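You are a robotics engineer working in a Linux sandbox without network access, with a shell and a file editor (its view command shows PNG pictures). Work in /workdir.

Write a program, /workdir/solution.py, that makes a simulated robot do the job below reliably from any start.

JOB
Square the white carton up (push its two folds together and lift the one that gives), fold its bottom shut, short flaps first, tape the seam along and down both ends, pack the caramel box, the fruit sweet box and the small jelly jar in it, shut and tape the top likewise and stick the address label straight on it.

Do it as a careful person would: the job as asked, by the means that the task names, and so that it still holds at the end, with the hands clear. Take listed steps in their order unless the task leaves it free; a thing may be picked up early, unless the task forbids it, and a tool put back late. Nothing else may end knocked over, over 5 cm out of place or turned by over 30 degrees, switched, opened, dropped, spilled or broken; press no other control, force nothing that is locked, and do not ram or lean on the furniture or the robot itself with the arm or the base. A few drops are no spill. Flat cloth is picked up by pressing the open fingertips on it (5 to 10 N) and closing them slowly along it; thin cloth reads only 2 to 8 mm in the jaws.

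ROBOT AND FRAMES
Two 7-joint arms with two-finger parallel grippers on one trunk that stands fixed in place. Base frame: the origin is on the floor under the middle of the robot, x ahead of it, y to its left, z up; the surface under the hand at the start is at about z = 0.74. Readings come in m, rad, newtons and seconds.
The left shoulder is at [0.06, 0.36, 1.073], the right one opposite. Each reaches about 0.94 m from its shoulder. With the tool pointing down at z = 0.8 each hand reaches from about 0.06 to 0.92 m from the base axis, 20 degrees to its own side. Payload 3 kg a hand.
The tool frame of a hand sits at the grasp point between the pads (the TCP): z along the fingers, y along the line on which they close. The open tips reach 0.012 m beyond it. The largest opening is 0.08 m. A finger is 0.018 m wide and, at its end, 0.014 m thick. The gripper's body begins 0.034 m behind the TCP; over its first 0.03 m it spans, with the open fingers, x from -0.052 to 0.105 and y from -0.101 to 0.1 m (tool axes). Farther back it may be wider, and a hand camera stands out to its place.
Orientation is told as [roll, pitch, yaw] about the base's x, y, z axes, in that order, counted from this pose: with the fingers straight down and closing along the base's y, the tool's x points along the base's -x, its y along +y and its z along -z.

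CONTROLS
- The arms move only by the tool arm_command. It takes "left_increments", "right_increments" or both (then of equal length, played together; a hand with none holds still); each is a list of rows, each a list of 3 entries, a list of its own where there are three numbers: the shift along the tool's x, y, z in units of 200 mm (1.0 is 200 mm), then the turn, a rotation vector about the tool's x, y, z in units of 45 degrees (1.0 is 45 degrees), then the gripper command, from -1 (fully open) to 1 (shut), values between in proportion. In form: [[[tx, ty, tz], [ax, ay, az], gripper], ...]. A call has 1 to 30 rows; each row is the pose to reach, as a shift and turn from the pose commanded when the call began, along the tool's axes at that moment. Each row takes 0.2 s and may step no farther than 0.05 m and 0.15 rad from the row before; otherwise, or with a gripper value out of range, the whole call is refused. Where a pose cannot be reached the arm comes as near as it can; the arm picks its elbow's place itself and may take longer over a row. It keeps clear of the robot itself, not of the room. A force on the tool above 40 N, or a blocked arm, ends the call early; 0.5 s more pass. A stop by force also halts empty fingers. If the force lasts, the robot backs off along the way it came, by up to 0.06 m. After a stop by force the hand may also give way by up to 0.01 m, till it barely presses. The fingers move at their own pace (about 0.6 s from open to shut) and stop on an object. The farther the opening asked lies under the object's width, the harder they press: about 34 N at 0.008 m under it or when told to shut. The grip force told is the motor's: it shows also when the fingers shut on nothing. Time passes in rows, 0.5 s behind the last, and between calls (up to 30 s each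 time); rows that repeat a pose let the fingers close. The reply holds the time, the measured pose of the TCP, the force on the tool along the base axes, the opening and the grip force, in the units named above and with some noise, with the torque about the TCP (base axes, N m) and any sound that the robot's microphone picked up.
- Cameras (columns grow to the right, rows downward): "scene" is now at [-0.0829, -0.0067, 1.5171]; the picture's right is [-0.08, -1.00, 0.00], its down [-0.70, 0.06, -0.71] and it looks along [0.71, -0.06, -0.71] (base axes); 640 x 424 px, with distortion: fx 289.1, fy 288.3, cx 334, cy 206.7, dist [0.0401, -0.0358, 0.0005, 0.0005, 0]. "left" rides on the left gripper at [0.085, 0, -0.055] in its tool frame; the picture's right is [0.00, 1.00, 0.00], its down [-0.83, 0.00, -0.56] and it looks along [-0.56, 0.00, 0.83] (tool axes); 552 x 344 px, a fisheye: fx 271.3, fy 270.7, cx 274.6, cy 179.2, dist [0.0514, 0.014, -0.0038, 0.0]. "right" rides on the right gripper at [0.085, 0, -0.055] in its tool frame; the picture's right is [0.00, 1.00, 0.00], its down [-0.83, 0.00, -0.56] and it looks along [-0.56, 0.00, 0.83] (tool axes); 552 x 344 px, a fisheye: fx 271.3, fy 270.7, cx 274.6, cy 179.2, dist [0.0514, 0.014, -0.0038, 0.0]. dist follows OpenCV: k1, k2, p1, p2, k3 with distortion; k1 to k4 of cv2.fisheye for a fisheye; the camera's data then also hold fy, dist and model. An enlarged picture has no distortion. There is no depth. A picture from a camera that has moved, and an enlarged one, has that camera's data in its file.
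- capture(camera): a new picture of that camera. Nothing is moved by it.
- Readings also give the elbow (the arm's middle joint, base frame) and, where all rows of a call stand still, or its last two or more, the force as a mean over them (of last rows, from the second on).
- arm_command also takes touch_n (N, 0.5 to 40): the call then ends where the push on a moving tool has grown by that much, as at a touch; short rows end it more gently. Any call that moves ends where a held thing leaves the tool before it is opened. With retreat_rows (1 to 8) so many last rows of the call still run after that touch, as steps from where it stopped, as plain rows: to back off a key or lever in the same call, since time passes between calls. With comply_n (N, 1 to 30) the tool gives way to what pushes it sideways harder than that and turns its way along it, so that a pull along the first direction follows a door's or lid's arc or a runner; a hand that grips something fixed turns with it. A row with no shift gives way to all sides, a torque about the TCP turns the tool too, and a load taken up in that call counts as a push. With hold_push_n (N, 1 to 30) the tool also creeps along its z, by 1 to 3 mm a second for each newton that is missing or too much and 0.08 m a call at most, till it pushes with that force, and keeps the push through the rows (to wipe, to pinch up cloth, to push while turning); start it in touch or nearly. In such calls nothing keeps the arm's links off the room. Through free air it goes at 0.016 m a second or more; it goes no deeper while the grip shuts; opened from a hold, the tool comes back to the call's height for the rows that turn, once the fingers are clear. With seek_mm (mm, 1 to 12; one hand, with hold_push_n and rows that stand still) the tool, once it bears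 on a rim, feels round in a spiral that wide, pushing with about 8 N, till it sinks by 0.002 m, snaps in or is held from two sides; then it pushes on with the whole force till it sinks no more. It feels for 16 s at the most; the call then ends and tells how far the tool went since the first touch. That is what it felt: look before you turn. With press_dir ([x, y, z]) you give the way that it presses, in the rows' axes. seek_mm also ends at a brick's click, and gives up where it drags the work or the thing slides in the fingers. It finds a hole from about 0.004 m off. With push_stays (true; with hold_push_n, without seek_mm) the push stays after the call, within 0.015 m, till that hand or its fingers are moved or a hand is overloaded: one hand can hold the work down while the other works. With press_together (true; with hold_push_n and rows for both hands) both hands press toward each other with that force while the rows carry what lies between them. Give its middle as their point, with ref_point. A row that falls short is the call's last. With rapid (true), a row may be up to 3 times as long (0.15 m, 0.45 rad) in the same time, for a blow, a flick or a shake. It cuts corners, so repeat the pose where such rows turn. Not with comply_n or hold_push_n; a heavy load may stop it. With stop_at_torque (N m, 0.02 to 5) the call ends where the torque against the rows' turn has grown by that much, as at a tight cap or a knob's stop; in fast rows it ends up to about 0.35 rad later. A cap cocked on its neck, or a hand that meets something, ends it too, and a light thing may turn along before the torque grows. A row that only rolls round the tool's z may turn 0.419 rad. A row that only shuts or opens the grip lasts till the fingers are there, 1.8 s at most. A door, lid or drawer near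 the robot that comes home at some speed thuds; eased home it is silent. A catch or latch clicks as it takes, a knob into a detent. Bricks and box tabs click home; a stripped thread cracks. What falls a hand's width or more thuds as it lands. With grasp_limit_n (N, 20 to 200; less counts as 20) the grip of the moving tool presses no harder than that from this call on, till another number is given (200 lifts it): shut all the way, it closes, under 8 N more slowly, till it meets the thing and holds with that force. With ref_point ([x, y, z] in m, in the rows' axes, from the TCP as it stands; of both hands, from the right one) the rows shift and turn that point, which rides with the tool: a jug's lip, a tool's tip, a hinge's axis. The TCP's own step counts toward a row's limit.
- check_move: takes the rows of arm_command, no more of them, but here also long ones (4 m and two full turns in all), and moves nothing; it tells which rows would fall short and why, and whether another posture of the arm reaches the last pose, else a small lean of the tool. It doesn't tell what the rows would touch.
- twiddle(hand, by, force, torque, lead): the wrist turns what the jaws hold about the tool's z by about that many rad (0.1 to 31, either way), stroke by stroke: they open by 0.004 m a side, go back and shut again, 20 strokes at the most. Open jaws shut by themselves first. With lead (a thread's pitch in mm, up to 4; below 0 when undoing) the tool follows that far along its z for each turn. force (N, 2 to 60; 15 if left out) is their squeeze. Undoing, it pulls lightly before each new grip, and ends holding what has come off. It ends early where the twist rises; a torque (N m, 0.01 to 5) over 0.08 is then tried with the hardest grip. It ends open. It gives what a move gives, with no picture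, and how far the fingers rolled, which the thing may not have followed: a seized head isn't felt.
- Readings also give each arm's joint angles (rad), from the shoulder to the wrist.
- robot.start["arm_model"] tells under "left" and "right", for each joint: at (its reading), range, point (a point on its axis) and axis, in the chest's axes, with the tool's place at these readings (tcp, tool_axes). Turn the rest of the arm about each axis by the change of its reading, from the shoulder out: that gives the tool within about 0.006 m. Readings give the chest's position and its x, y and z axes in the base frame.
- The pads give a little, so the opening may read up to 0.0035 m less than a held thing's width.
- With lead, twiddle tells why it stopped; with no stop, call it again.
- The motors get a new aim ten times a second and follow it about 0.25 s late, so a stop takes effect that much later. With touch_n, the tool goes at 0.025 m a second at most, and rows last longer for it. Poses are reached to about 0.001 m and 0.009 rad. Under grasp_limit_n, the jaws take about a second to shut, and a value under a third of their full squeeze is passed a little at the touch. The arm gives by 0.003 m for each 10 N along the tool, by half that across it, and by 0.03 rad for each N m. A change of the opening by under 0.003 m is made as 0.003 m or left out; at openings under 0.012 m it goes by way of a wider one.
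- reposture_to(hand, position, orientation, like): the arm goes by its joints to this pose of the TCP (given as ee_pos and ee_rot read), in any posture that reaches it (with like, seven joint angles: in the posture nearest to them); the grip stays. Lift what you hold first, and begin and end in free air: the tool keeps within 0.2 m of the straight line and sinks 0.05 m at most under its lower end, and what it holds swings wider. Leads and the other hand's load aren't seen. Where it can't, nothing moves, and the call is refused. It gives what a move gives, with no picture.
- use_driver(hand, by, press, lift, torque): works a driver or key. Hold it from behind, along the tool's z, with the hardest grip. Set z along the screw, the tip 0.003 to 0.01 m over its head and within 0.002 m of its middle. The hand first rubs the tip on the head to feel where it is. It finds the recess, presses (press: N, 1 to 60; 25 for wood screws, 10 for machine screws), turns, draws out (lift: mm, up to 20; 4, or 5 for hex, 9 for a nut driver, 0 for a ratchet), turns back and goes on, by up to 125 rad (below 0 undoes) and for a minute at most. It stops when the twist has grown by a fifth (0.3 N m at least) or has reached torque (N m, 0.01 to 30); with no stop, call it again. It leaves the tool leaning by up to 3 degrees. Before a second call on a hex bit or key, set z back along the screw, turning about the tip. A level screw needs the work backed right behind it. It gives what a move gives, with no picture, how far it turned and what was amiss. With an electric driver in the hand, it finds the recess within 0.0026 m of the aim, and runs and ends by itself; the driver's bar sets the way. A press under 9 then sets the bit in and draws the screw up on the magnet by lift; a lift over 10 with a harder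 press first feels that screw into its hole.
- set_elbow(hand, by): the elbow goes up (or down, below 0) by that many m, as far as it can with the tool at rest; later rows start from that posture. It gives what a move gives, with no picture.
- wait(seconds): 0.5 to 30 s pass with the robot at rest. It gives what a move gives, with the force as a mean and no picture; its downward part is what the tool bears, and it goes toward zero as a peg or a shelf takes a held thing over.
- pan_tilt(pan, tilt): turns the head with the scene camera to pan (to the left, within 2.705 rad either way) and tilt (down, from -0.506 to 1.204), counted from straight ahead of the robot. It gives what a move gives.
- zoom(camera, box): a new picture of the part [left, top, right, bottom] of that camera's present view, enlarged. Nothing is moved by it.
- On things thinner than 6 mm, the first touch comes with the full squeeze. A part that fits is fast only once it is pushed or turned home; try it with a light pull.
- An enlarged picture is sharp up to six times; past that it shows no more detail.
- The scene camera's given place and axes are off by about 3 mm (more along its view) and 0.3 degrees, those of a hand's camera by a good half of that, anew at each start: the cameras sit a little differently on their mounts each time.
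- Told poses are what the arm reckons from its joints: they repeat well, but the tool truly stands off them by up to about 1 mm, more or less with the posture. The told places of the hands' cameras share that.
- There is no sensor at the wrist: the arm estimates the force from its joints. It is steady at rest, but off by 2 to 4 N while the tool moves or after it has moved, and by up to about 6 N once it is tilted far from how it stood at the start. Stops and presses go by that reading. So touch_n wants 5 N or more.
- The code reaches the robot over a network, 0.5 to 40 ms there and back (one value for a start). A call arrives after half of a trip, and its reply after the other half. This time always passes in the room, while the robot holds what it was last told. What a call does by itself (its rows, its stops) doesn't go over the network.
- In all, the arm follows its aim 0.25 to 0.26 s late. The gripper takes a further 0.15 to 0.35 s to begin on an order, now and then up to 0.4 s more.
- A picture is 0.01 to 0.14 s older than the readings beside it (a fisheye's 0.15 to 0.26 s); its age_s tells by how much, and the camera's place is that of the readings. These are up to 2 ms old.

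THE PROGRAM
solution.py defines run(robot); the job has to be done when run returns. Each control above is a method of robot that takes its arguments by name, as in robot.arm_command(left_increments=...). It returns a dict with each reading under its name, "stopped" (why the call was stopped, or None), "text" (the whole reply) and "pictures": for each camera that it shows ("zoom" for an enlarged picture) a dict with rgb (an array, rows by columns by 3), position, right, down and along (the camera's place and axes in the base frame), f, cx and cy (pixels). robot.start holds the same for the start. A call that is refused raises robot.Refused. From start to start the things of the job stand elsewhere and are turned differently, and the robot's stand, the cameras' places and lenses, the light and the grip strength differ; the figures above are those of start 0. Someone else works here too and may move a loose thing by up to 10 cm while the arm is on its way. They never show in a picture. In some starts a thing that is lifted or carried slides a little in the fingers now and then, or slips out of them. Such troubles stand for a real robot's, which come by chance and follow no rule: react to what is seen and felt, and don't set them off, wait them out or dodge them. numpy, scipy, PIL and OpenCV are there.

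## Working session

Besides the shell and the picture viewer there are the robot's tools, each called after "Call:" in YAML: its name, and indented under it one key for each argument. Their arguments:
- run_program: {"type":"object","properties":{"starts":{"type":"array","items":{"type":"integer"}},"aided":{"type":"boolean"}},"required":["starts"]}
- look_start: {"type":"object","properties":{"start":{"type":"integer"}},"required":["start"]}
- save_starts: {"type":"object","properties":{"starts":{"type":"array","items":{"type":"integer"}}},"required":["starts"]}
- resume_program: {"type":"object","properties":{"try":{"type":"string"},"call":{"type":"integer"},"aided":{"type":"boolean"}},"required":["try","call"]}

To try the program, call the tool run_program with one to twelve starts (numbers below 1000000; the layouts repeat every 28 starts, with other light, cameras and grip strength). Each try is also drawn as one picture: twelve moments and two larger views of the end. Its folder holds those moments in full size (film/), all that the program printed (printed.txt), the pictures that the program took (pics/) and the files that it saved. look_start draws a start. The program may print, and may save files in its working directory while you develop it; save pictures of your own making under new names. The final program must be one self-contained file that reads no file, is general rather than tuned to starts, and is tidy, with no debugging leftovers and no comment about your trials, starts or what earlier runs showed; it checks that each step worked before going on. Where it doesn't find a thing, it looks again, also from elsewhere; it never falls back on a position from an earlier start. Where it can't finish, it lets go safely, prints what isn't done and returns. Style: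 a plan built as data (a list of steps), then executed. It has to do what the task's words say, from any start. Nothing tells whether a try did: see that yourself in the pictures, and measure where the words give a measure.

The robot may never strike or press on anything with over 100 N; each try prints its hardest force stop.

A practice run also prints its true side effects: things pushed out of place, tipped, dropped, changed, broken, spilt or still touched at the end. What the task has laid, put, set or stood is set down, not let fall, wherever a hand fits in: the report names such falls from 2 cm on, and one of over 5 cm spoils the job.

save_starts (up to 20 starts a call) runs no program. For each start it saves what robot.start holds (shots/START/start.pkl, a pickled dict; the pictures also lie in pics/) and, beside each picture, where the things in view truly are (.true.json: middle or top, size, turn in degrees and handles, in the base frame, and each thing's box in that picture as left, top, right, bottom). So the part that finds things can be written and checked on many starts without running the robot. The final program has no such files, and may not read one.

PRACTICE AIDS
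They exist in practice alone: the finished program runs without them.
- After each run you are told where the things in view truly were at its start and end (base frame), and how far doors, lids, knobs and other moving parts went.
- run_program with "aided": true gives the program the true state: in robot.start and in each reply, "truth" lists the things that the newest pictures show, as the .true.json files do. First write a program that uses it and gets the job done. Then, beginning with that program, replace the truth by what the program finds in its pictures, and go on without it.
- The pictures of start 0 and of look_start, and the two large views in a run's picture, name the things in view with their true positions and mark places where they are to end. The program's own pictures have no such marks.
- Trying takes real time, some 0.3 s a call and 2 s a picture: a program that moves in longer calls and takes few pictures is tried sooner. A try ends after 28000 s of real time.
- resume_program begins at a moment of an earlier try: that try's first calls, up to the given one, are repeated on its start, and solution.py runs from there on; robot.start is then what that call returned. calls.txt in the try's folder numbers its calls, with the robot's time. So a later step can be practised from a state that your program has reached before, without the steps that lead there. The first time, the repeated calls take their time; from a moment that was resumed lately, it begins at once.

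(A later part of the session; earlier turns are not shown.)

```bash
cd /workdir && cat src/f_job.py src/h_plan.py dev/dbg.py
```

```text
# ---------------------------------------------------------------- finding and handling things

BOTTOM_UP, UPRIGHT = 2 * HIGH + FLAP + CARD / 2, 2 * HIGH + CARD    # heights of the carton

# What can be carried: its width in the jaws, the grip that it bears, the turn after which it looks the same, balls that cover it.
Load = namedtuple('Load', 'width force period balls')
LOADS = {name: Load(width - 0.002, 20, 30 if name == JAR else 180,
                    [(x, 0, height / 2 + 0.008, width / 2 + 0.006) for x in np.linspace(-1, 1, 3) * (length - width) / 2])
         for name, (length, width, height) in GOODS.items()}
LOADS['tape gun'] = Load(0.022, 200, 360, GUN_BALLS)


def carried(balls, grip):
    return [(*grip.inverse().at(*ball[:3]), ball[3]) for ball in balls]


class Job:
    """What is known of the things on the table, and the ways of finding and handling them."""

    def __init__(self, robot):
        self.rig = Rig(robot)
        self.places = {}
        self.carton = None
        self.held = {}
        self.layout = None
        self.bench = None
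        self.pinch = None
        self.tries = 0

    def note(self, name, place):
        self.places[name] = vec(*place)
        self.rig.room[name] = placed(THINGS[name].blocks, laid(*place))

    def note_tube(self, x, y, yaw, angle):
        self.places['tube'] = vec(x, y, yaw, angle)
        self.rig.room['carton'] = placed([block((-0.135, 0.13 + 2 * WIDE * max(0, cos(angle))), (-0.14, 0.14), (0, 0.18))], laid(x, y, yaw))

    def note_carton(self, **changes):
        self.carton = self.carton.changed(**changes)
        self.rig.room['carton'] = self.carton.blocks()

    def find(self, name, views, area, sure=0.45):
        """Looks for a thing within an area of these views; tells whether it is there."""
        thing = THINGS[name]
        others = [box for n in THINGS if n not in (name, 'table') for box in self.rig.room.get(n, [])]
        place, score, view = max(((*spot(view, thing.outline, area, thing.yaws, thing.cell, others), view) for view in views),
                                 key=lambda found: found[1])
        place, share = fit([view], lambda *at: thing.outline.moved(laid(*at)), place, vec(0.01, 0.01, 5))
        self.log('find', name, place, score, share)
        if score < sure or share < 0.4:
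            return False
        self.note(name, place)
        return True

    def log(self, *words):
        pass

    def search(self, *names):
        """Looks for things all over the table: with the head first, then with the hands."""
        rig = self.rig
        rig.park(*HANDS)
        whole = rig.view('scene')
        if 'table' not in self.places and not self.find('table', [whole], Box((0.88, 0, 0), np.eye(3), (0.2, 0.4, 0)), 0.3):
            raise Failed('the table is not to be seen')
        table = laid(*self.places['table'])
        for name in names:
            rig.room.pop(name, None)

        def vantages():
            yield [whole] + [rig.view('scene', [table.at(*p) for p in oblong(0.33, 0.45, 0, -0.07, y)]) for y in (0.25, -0.25)]
            for y in (0.45, 0.15, -0.15, -0.45):
                hand = HANDS[y < 0]
                self.aim(hand, table.at(-0.15, y, 0), 0.4)
                yield [rig.view(hand)]

        for views in vantages():
            names = [name for name in names if not self.find(name, views, Box(
                table.at(0.1 if name == 'leaflet' else -0.1, 0, 0), table.R, (0.16 if name == 'leaflet' else 0.28, 0.68, 0)))]
            if not names:
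                return
        raise Failed('the %s is not to be seen' % names[0])

    def aim(self, hand, target, far):
        """Points a hand's camera down at the target."""
        outs = [turn(Z, -SIDE[hand] * a) @ X for a in (140, 110, 170, 80)]
        self.rig.approach(hand, [[Pose(target + out * (0.56 * far - 0.085) + Z * (0.83 * far - 0.055), axes(-Z, out), 0.08)]
                                 for out in outs], dislike=0.15)

    def reach_for(self, hand, name, paths, dislike=0.0):
        """Takes the hand to a thing and looks at it from there, till it lies as expected; gives the path that was chosen."""
        for _ in range(4):
            expected = self.places[name]
            index = self.rig.approach(hand, paths(laid(*expected)), [name], dislike)
            if not self.find(name, [self.rig.view(hand)], Box((*expected[:2], 0), np.eye(3), (0.13, 0.13, 0))):
                self.search(name)
                continue
            swing = wrap(self.places[name][2] - expected[2], 180) * (name != JAR)
            self.note(name, (*self.places[name][:2], expected[2] + swing))
            if norm(self.places[name][:2] - expected[:2]) < 0.025 and abs(swing) < 8:
                return index, paths(laid(*self.places[name]))[index]
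        raise Failed('the %s does not stay where it is' % name)

    def measure(self, views, place, doubt):
        """The carton's place near this one according to the views, and the share of its outline that they show there."""
        values, share = fit(views, self.carton.panels, [*place, 0, 0, 0, 0, 0], vec(doubt, doubt, 400 * doubt, 4, 4, 4, 4, 4), 0.008 + 0.8 * doubt)
        self.log('sight' if doubt > 0.01 else 'confirm', values, share)
        return values[:3], share

    def sight(self, hands=HANDS):
        """Measures where the standing carton is, and pushes it back if it has left the place chosen for it."""
        rig = self.rig
        for tried in range(5):
            for hand in sorted(hands, key=lambda hand: norm(rig.pose(hand).p - self.carton.pose.p)):
                self.aim(hand, self.carton.at(0, 0, -0.03), 0.4)
            views = [rig.view(hand) for hand in hands]
            place, share = self.measure(views, self.carton.place, 0.02)
            if share < 0.75:
                place, share = max((place, share), self.measure(views, hunt(views[0], self.carton.panels, place), 0.02), key=lambda found: found[1])
            if share < 0.52:
                rig.park(*HANDS)
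                self.note_carton(place=hunt(rig.view('scene'), self.carton.panels, self.carton.place))
                continue
            self.note_carton(place=place)
            if norm((place - self.bench) / (1, 1, 250)) < 0.025 + 0.005 * tried or not self.push_carton():
                return views
        raise Failed('the carton does not stand as it should')

    def push_carton(self):
        """Pushes the standing carton toward its place, away from the table's edge first; tells whether a hand could do so."""
        rig, pushed = self.rig, False
        u, w, _ = laid(*self.bench).R.T
        ahead = [(along * ((laid(*self.bench).p - self.carton.pose.p) @ along), along, axis) for along, axis in ((u, X), (w, Y))]
        for shift, along, axis in sorted(ahead, key=lambda option: -option[0][0]):
            goal = vec(*(self.carton.pose.p + shift)[:2], self.bench[2])
            if norm((goal - self.carton.place) / (1, 1, 250)) > 0.012:
                paths = push_paths(self.carton, goal, -np.sign(shift @ along) * axis)
                with suppress(Failed):
                    hand, index = rig.approach_either(paths, ['carton'])
                    *push, away = paths[index]
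                    rig.move(hand, *push, step=0.005, touch_n=12)
                    self.log('pushed', hand, shift)
                    rig.move(hand, rig.pose(hand) + (away.p - push[-1].p))
                    self.note_carton(place=goal)
                    pushed = True
        return pushed

    def confirm(self, views):
        """Makes sure from these views that the carton still stands where it was measured, and gives its place in them."""
        place, share = self.measure(views, self.carton.place, 0.005)
        if share < 0.4 or norm(place[:2] - self.carton.place[:2]) > 0.012:
            raise Failed('the carton has moved')
        return place

    def close_in(self, paths):
        """Takes both hands to the carton; gives the path that each of them is to follow."""
        self.sight()
        chosen = self.rig.approach_both(paths(self.carton), ['carton'])
        self.confirm([self.rig.view(camera) for camera in (*HANDS, 'scene')])
        return chosen

    def lower(self, hand, goal, beyond=0.0, force=8):
        """Lowers the hand to the goal or till it touches; tells how far above the goal it ended."""
        rig = self.rig
        if rig.pose(hand).p[2] < goal.p[2] + 0.012 or not rig.move(hand, goal + Z * 0.01, step=0.005, touch_n=12):
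            rig.move(hand, goal - Z * beyond, step=0.0013, touch_n=force)
        return rig.pose(hand).p[2] - goal.p[2]

    def rise(self, hand, by):
        self.rig.move(hand, self.rig.pose(hand) + Z * by)

    def drag(self, hand, path, force):
        """Presses the fingertips on a thing and slides it along over the table."""
        rig, (_, start, end, away) = self.rig, path
        rig.move(hand, start + Z * 0.015)
        self.lower(hand, start, 0.012, 6)
        rig.press(hand, [rig.pose(hand)] * 4, -Z, force)
        rig.press(hand, [start, *between([start, end], 0.006, 0.03)], -Z, force)
        rig.move(hand, away)

    def slide(self, hand, name, goal, point, force):
        """Drags a thing by this point of it till it lies at the goal."""
        for tried in range(5):
            _, path = self.reach_for(hand, name, lambda pose: drag_paths(pose, laid(*goal), point), 0.02)
            if norm(path[2].p - path[1].p) < 0.008 + 0.002 * tried and abs(wrap(self.places[name][2] - goal[2])) < 3 + tried:
                return
            self.drag(hand, path, force)
            self.note(name, goal)
        raise Failed('the %s does not slide along' % name)

    def take(self, hand, name, grips, dislike=0.0, skews=(0,)):
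        """Picks a thing up with one of these grips; jaws that come down askew turn it as they shut."""
        rig, (width, force, period, balls) = self.rig, LOADS[name]
        choices = [(grip, grip.turned(turn(Z, spin + skew), 0).jaws(0.08 if skew else grip.opening))
                   for skew in skews for grip in grips for spin in range(0, 360, period)]
        for _ in range(4):
            index, (over, grip) = self.reach_for(hand, name, lambda pose: [[above(pose @ g), pose @ g] for _, g in choices], dislike)
            rig.move(hand, over, between([over, grip], 0.011)[4])
            if self.lower(hand, grip) < 0.004:
                rig.jaws(hand, 0, grasp_limit_n=force)
                if abs(rig.width(hand) - width) < 0.007:
                    lost = rig.move(hand, grip.jaws(0) + Z * 0.01, over.jaws(0), step=0.01)
                    if not lost and abs(rig.width(hand) - width) < 0.007:
                        del rig.room[name]
                        self.held[hand] = name, choices[index][0]
                        rig.load[hand] = carried(balls, choices[index][0])
                        return
            rig.jaws(hand, grip.opening)
            rig.move(hand, over)
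        raise Failed('the %s cannot be gripped' % name)

    def check_hold(self, hand):
        name, _ = self.held[hand]
        self.rig.view(hand)
        if abs(self.rig.width(hand) - LOADS[name].width) > 0.01:
            self.let_go(hand, 0.08)
            self.search(name)
            raise Failed('the %s has slipped out of the hand' % name)

    def back_off(self):
        """Lifts the hands clear of whatever they are near and takes them aside."""
        rig = self.rig
        hands = sorted(HANDS, key=lambda hand: -rig.pose(hand).p[2])
        for hand, _ in product(hands, range(6)):
            with suppress(Failed):
                if rig.clearance(hand, rig.joints(hand)[None], ['arm'])[0] < 0.02:
                    rig.move(hand, rig.pose(hand) + Z * 0.05, step=0.005, touch_n=15)
        for hand in hands * 2:
            with suppress(Failed):
                rig.park(hand)

    def give_up(self):
        """Sets down what the hands hold, each thing where it was taken from."""
        for hand, (name, _) in list(self.held.items()):
            with suppress(Failed):
                self.put(hand, [self.places[name] + Z * spin for spin in range(0, 360, 90)])
        self.back_off()

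    def let_go(self, hand, opening):
        self.rig.jaws(hand, opening)
        self.rig.load[hand] = []
        del self.held[hand]

    def put(self, hand, places):
        """Sets what the hand holds down at one of these places on the table."""
        name, grip = self.held[hand]
        paths = [[above(goal), goal + Z * 0.012] for place in places for goal in [laid(*place) @ grip.jaws(0)]]
        index = self.rig.approach(hand, paths, dislike=0.02)
        over, near = paths[index]
        self.check_hold(hand)
        self.rig.move(hand, near, step=0.01)
        self.lower(hand, near - Z * 0.012, 0.001)
        self.let_go(hand, grip.opening)
        self.note(name, places[index])
        self.rig.move(hand, over.jaws(grip.opening))


def above(grip):
    """Where a hand waits before it goes to this grip."""
    return grip + unit(Z - grip.R[:, 2]) * 0.1


# ---------------------------------------------------------------- the plan
# Each step: what it is, how it is done, and how many steps to go back if it fails.

Step = namedtuple('Step', 'what action back arguments', defaults=(0, ()))
PLAN = [
    Step('look the table over', survey),
    Step('choose where to work', plan_places, 1),
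    Step('set the goods aside', clear_goods),
    Step('set the tape gun aside', park_gun),
    Step('slide the flat carton between the hands', slide_carton),
    Step('open the carton', open_carton, 1),
    Step('square the carton', square_carton, 2),
    Step('stand the carton bottom up', stand_carton_up, 1),
    Step('fold the short bottom flaps', fold_short_flaps),
    Step('fold the long bottom flaps', fold_long_flaps, 1),
    Step('take the tape gun', take_gun),
    Step('tape the bottom', tape_seam, 1),
    Step('put the tape gun down', put_gun),
    Step('check the bottom tape', check_tape, 3),
    Step('turn the carton upright', flip_carton),
    Step('pack the caramel box', pack, 0, [CARAMEL]),
    Step('pack the fruit sweet box', pack, 0, [FRUIT]),
    Step('pack the jelly jar', pack, 0, [JAR]),
    Step('fold the short top flaps', fold_short_flaps),
    Step('fold the long top flaps', fold_long_flaps, 1),
    Step('take the tape gun again', take_gun),
    Step('tape the top', tape_seam, 1),
    Step('put the tape gun down again', put_gun),
    Step('check the top tape', check_tape, 3),
    Step('slide the parcel aside', shift_parcel),
    Step('fetch the tape gun', fetch_gun),
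    Step('slide the tape gun back', return_gun),
    Step('take the label', take_label),
    Step('stick the label on', stick_label),
    Step('press the label down', press_label),
]
TRIES = 4


def run(robot):
    job, at, failures = Job(robot), 0, [0] * len(PLAN)
    while at < len(PLAN):
        step, job.tries = PLAN[at], max(failures[at:])
        try:
            step.action(job, *step.arguments)
            at += 1
        except (Failed, robot.Refused) as why:
            print('Could not %s: %s.' % (step.what, why))
            failures[at] += 1
            job.back_off()
            if failures[at] == TRIES:
                job.give_up()
                print('Not done: %s.' % '; '.join(step.what for step in PLAN[at:]))
                return
            at -= step.back
# ---- dev helpers
import time as _time, os as _os, pickle as _pk, base64 as _b64, traceback as _tb, zlib as _zl
np.set_printoptions(suppress=True, linewidth=250, precision=4)
_TRIES = 3
def truth(rep): return {t['name']: t for t in rep.get('truth', [])}
def ang(T):
    return ' '.join('%s=%.0f' % (''.join(w[0] for w in t['name'].split()[2:4]), t['now']) for t in sorted(T.values(), key=lambda t: t['name'].split()[::-1]) if 'now' in t and 'flap' in t['name'] and abs(t['now']) > 1.5 and abs(t['now'] - 90.3) > 0.6)
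def ctrue(T):
    th = 90.0
    for n, f in (('left wall', 0), ('right wall', 0), ('back wall', 1)):
        if 'white carton ' + n in T: th = T['white carton ' + n]['now']; th = 180 - th if f else th
    e = vec(cos(th), 0, sin(th)); nr = vec(sin(th), 0, -cos(th))
    mid = {'front': -e * 0.085 - Z * 0.00175, 'back': e * 0.085 + Z * 0.00175, 'right': X * 0.12 + nr * 0.00175, 'left': -X * 0.12 - nr * 0.00175}
    M, P = [], []
    for n, t in T.items():
        wd = n.split()
        if n == 'white carton': M.append(mid['front']); P.append(t['centre'])
        elif wd[-1] == 'wall':
            M.append(mid[wd[2]]); P.append(t['centre'])
            M.append({'right': X * 0.12 - e * 0.085, 'back': X * 0.12 + e * 0.085, 'left': -X * 0.12 + e * 0.085}[wd[2]]); P.append(t['pivot'])
        elif wd[-1] == 'flap':
            M.append(mid[wd[2]] + Y * (0.0495 if wd[2] in ('left', 'right') else 0.053) * (1 if wd[3] == 'top' else -1)); P.append(t['pivot'])
    if len(M) < 4: return None
    M, P = np.array(M), np.array(P)
    R = Rotation.align_vectors(P - P.mean(0), M - M.mean(0))[0].as_matrix()
    return P.mean(0) - R @ M.mean(0), R, th
_NAMES = {'tape gun': 'red tape gun', 'label': 'address label', 'jelly jar': 'small jelly jar'}
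def true_place(T, n):
    if n in ('flat carton', 'tube'):
        c = ctrue(T)
        return None if c is None else vec(*(c[0] - c[1] @ vec(cos(c[2]), 0, sin(c[2])) * 0.085)[:2], heading(c[1][:, 0]))
    if n == 'sight':
        c = ctrue(T); return None if c is None else vec(*c[0][:2], heading(c[1][:, 0]))
    t = T.get(_NAMES.get(n, n))
    return None if t is None or n == 'leaflet' else vec(*t['centre'][:2], t['yaw'] + (90 if n == 'label' else 0))
def perr(x, t, n=''):
    return '' if t is None else 'ERR %.0f,%.0f/%.1f' % (*(1000 * (x[:2] - t[:2])), 0 if 'jar' in n else wrap(x[2] - t[2], 180))
class Spy:
    def __init__(s, r, n=0): s.r = r; s.start = r.start; s.Refused = r.Refused; s.T = truth(r.start); s.now = dict(s.T); s.n = n; s.pics = []; s.last = r.start; s.tag = ''; s.inhand = {}; s.rest = {}; s.job = namedtuple('J', 'held')({})
    def watch(s):
        for n in ('caramel box', 'fruit sweet box', 'small jelly jar', 'red tape gun', 'address label', 'white carton', 'label feeder'):
            t = s.now.get(n)
            if t is None: continue
            hand = [h for h, (m, _) in s.job.held.items() if _NAMES.get(m, m) == n]
            if hand:
                R = Rotation.from_euler('xyz', s.last[hand[0] + '_ee_rot']).as_matrix() @ DOWN
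                loc = 1000 * (np.array(t['centre']) - s.last[hand[0] + '_ee_pos']) @ R
                if n in s.inhand and norm(loc - s.inhand[n]) > (6 if 'tape the' in s.tag else 3): print('  !SLIP #%d' % s.n, n, s.inhand[n].round(), loc.round(), t['yaw'], t.get('tilt')); s.inhand[n] = loc
                s.inhand.setdefault(n, loc); s.rest.pop(n, None)
            else:
                s.inhand.pop(n, None)
                busy = (n == 'white carton' and 'carton' in s.tag) or ('label' in n and 'label' in s.tag)
                if n in s.rest and norm(s.rest[n] - t['centre']) > 0.02 and not busy and abs(t['centre'][2] - s.rest[n][2] - 0.1) > 0.03: print('  !MOVED #%d' % s.n, n, s.rest[n], t['centre'], t['yaw'], t.get('tilt'))
                s.rest[n] = np.array(t['centre'])
    def closest(s):
        q = [np.array(s.last[h + '_joint angles']) for h in HANDS]
        (a, ra), (b, rb) = (body(h, x[None], finger_balls(s.last[h + '_grip_width'])) for h, x in zip(HANDS, q))
        d = norm(a[0][:, None] - b[0][None]) - ra[:, None] - rb
        return [(*map(int, np.unravel_index(k, d.shape)), round(1000 * d.flat[k])) for k in np.argsort(d, None)[:3]], q[0].round(3).tolist(), q[1].round(3).tolist()
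    def __getattr__(s, n):
        def f(**kw):
            try: rep = getattr(s.r, n)(**kw)
            except s.r.Refused as e: print('  REFUSED', n, str(e)[:200]); raise
            s.n += 1
            if truth(rep): s.now = truth(rep)
            if truth(rep) and 'left_ee_pos' in rep: s.last = rep
            if truth(rep): s.watch()
            s.T.update(s.now)
            if 'time' in rep and 'left_joint angles' in rep: s.last = rep
            if n in ('capture', 'zoom'):
                p = dict(list(rep['pictures'].values())[0]); p['rgb'] = cv2.imencode('.jpg', np.asarray(p['rgb'])[..., ::-1], [1, 97, 7, 0x111111])[1]
                s.pics.append(dict(pic=p, cam=kw['camera'], n=s.n, tag=s.tag, T=dict(s.T), q=[s.last[h + '_joint angles'] for h in HANDS], op=[s.last[h + '_grip_width'] for h in HANDS], rep={k: v for k, v in s.last.items() if 'ee_' in k}))
            if rep.get('stopped') and 'as much as was asked' not in rep['stopped']: print('  STOP #%d' % s.n, rep['stopped'][:160])
            if n == 'arm_command':
                note = ' '.join(l for l in rep['text'].split('\n') if l and not any(l.startswith(k) for k in ('time', 'left_', 'right_', 'chest', 'head pan')))
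                if any(k in note for k in ('short', 'reach', 'limit', 'clear', 'blocked', 'left the', 'slid', 'slip')) and not rep.get('stopped'): print('  NOTE #%d' % s.n, note[:170], s.closest())
                s.note = note
            if rep.get('sound'): print('  SOUND #%d' % s.n, rep['sound'])
            if n == 'reposture_to':
                d = np.abs(np.array(rep[kw['hand'] + '_joint angles']) - kw['like']).max()
                if d > 0.25: print('  reposture off by %.2f' % d)
            return rep
        return f
def _freeze(o):
    if isinstance(o, (Box, Pose, Carton)): return ('@', type(o).__name__, _freeze({k: v for k, v in o.__dict__.items() if k != 'at'}))
    if isinstance(o, Layout): return ('@L', list(o))
    if isinstance(o, dict): return {k: _freeze(v) for k, v in o.items()}
    if isinstance(o, (list, tuple)): return type(o)(_freeze(v) for v in o)
    return o
def _thaw(o):
    if isinstance(o, tuple) and len(o) == 2 and isinstance(o[0], str) and o[0] == '@L': return Layout(*o[1])
    if isinstance(o, tuple) and len(o) == 3 and isinstance(o[0], str) and o[0] == '@':
        x = object.__new__(globals()[o[1]]); x.__dict__.update(_thaw(o[2]))
        if o[1] == 'Carton': x = Carton(x.place, BOTTOM_UP if x.pose.p[2] > 0.9 else UPRIGHT, x.short, x.long)
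        return x
    if isinstance(o, dict): return {k: _thaw(v) for k, v in o.items()}
    if isinstance(o, (list, tuple)): return type(o)(_thaw(v) for v in o)
    return o
def _log(job, tag, *a):
    rig = job.rig; spy = rig.robot; T = spy.now
    if tag == 'find': print('  find %s %s %.2f %.2f' % (a[0], np.round(a[1], 3), a[2], a[3]), perr(a[1], true_place(spy.T, a[0]), a[0])); return
    if tag == 'bench': return
    c = ctrue(T); C = job.carton.pose.R if job.carton else np.eye(3)
    out = [' #%d' % spy.n, tag, *[np.round(x, 4) if isinstance(x, (float, np.ndarray)) else x for x in a]]
    if tag in ('sight', 'tube', 'confirm'): out = out[:2] + [a[0][:2].round(3), a[0][2:].round(1), '%.2f' % a[1], perr(a[0], true_place(T, tag.replace('confirm', 'sight')))]
    else: out += ['F', (rig.force('left') @ C).round(0), (rig.force('right') @ C).round(0)]
    if c is not None: out += [ang(T), 'th=%.1f c=%s yaw=%.1f tilt=%.1f' % (c[2], c[0].round(3), heading(c[1][:, 0]), np.degrees(np.arccos(min(1, np.abs(c[1][2]).max()))))]
    print(' '.join(' '.join(map(str, out)).split()))
Job.log = _log
Rig.force = lambda s, h: np.array(s.reading[h + '_ft_force'])
def _gunlog(job):
    rig = job.rig; g = rig.pose('right') @ GUN_GRIP.inverse(); T = rig.robot.now
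    out = 'rol %s w=%.1f' % ((1000 * (job.carton.pose.inverse().at(*g.at(*GUN_ROLLER)))).round(0), 1000 * rig.width('right'))
    out += ' M=%.2f' % (rig.reading['right_torque'] @ job.carton.w)
    if 'red tape gun' in T: out += ' off %s' % (1000 * (g.inverse().at(*T['red tape gun']['centre']) - Z * 0.029)).round(0)
    return out
Job.gunlog = _gunlog
def _labellog(job):
    t = job.rig.robot.now.get('address label')
    return '' if t is None else '%s yaw %.0f tilt %s' % ((1000 * job.rig.pose('right').inverse().at(*t['centre'])).round(0), wrap(t['yaw'] - heading(job.rig.pose('right').R[:, 0]), 180), t.get('tilt'))
Job.labellog = _labellog
Job.goodslog = lambda job: [(n[0], *(1000 * laid(*job.carton.place).inverse().at(*t['centre'])).round().astype(int).tolist(), t.get('tilt')) for n, t in job.rig.robot.now.items() if 'box' in n or 'jar' in n]
Job.stucklog = lambda job: [((1000 * job.carton.pose.inverse().at(*t['centre'])).round(), round(wrap(t['yaw'] - job.carton.place[2], 90), 1), t.get('tilt')) for n, t in job.rig.robot.now.items() if n == 'address label']
def _layoutlog(job):
    l = job.layout; lying = job.places['flat carton']
    return ' '.join(map(str, [(l.clear - lying).round(2) if l.aside else '', (l.flat - lying).round(2), l.bench.round(2), (l.berth - l.home)[:2].round(2), (l.parking - l.berth).round(2) if l.aside else '']))
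Job.layoutlog = _layoutlog
_play = Rig.play
def _play2(rig, paths, aimed=None, **o):
    if not (aimed and o): return _play(rig, paths, aimed, **o)
    P = paths['right']; job = rig.robot.job
    for i in range(0, len(P), 30):
        r = _play(rig, {'right': P[i:i + 30]}, aimed, **o); aimed = P[i:i + 30][-1]
        job.log('rolled', (1000 * job.carton.pose.inverse().at(*(aimed @ GUN_GRIP.inverse()).at(*GUN_ROLLER))).round()[::2], '%.1f' % (Rotation.from_matrix(rig.pose('right').R @ aimed.R.T).as_rotvec(degrees=True) @ job.carton.w), job.gunlog())
        if r: return r
    return False
Rig.play = _play2
def run(robot):
    global print
    import builtins
    logf = open('log.txt', 'w')
    def print(*a):
        line = ' '.join(map(str, a)); logf.write(line + '\n'); logf.flush()
        if _LOUD or line.split()[0] in ('FAILED', 'END', 'GAVE', 'ERROR'): builtins.print(line[:900 if _LOUD or 'ERROR' in line else 130])
    state = _thaw(_pk.loads(_zl.decompress(_b64.b64decode(_STATE)))) if _STATE else None
    spy = Spy(robot, state['n'] if state else 0); job = spy.job = Job(spy); i = 0
    if state:
        job.__dict__.update(state['job']); job.rig.__dict__.update(state['rig']); names = [p[0] for p in PLAN]; i = names.index(state['next']) if state['next'] in names else state['i']
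    t0 = _time.time(); failures = [0] * len(PLAN)
    if state and job.bench is None and job.carton: job.bench = job.layout.bench
    try:
        while i < min(len(PLAN), _LAST + 1):
            job.tries = max(failures[i:]); step = PLAN[i]; spy.tag = step.what
            print('== %d %s #%d t=%.0f real %.0f' % (i, step.what, spy.n, job.rig.reading['time'], _time.time() - t0))
            try: step.action(job, *step.arguments)
            except (Failed, robot.Refused) as e:
                print('FAILED %d #%d' % (i, spy.n), e, [f.name for f in _tb.extract_tb(e.__traceback__)][2:5])
                failures[i] += 1
                job.back_off()
                if failures[i] >= _TRIES: print('GAVE UP'); job.give_up(); break
                i -= step.back; continue
            i += 1
            st = dict(n=spy.n, t=spy.last['time'], i=i, next=PLAN[i][0] if i < len(PLAN) else None, job={k: v for k, v in job.__dict__.items() if k not in ('rig', 'failures')}, rig={k: job.rig.__dict__[k] for k in ('room', 'load', 'opening')})
            if not _os.path.exists('state%d.pkl' % i): _pk.dump(_freeze(st), open('state%d.pkl' % i, 'wb'))
        if 'extra' in globals(): extra(job)
        print('END #%d real %.0f' % (spy.n, _time.time() - t0))
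    except Exception: print('ERROR', _tb.format_exc()[-700:])
    _pk.dump(spy.pics, open('pics.pkl', 'wb'))
```

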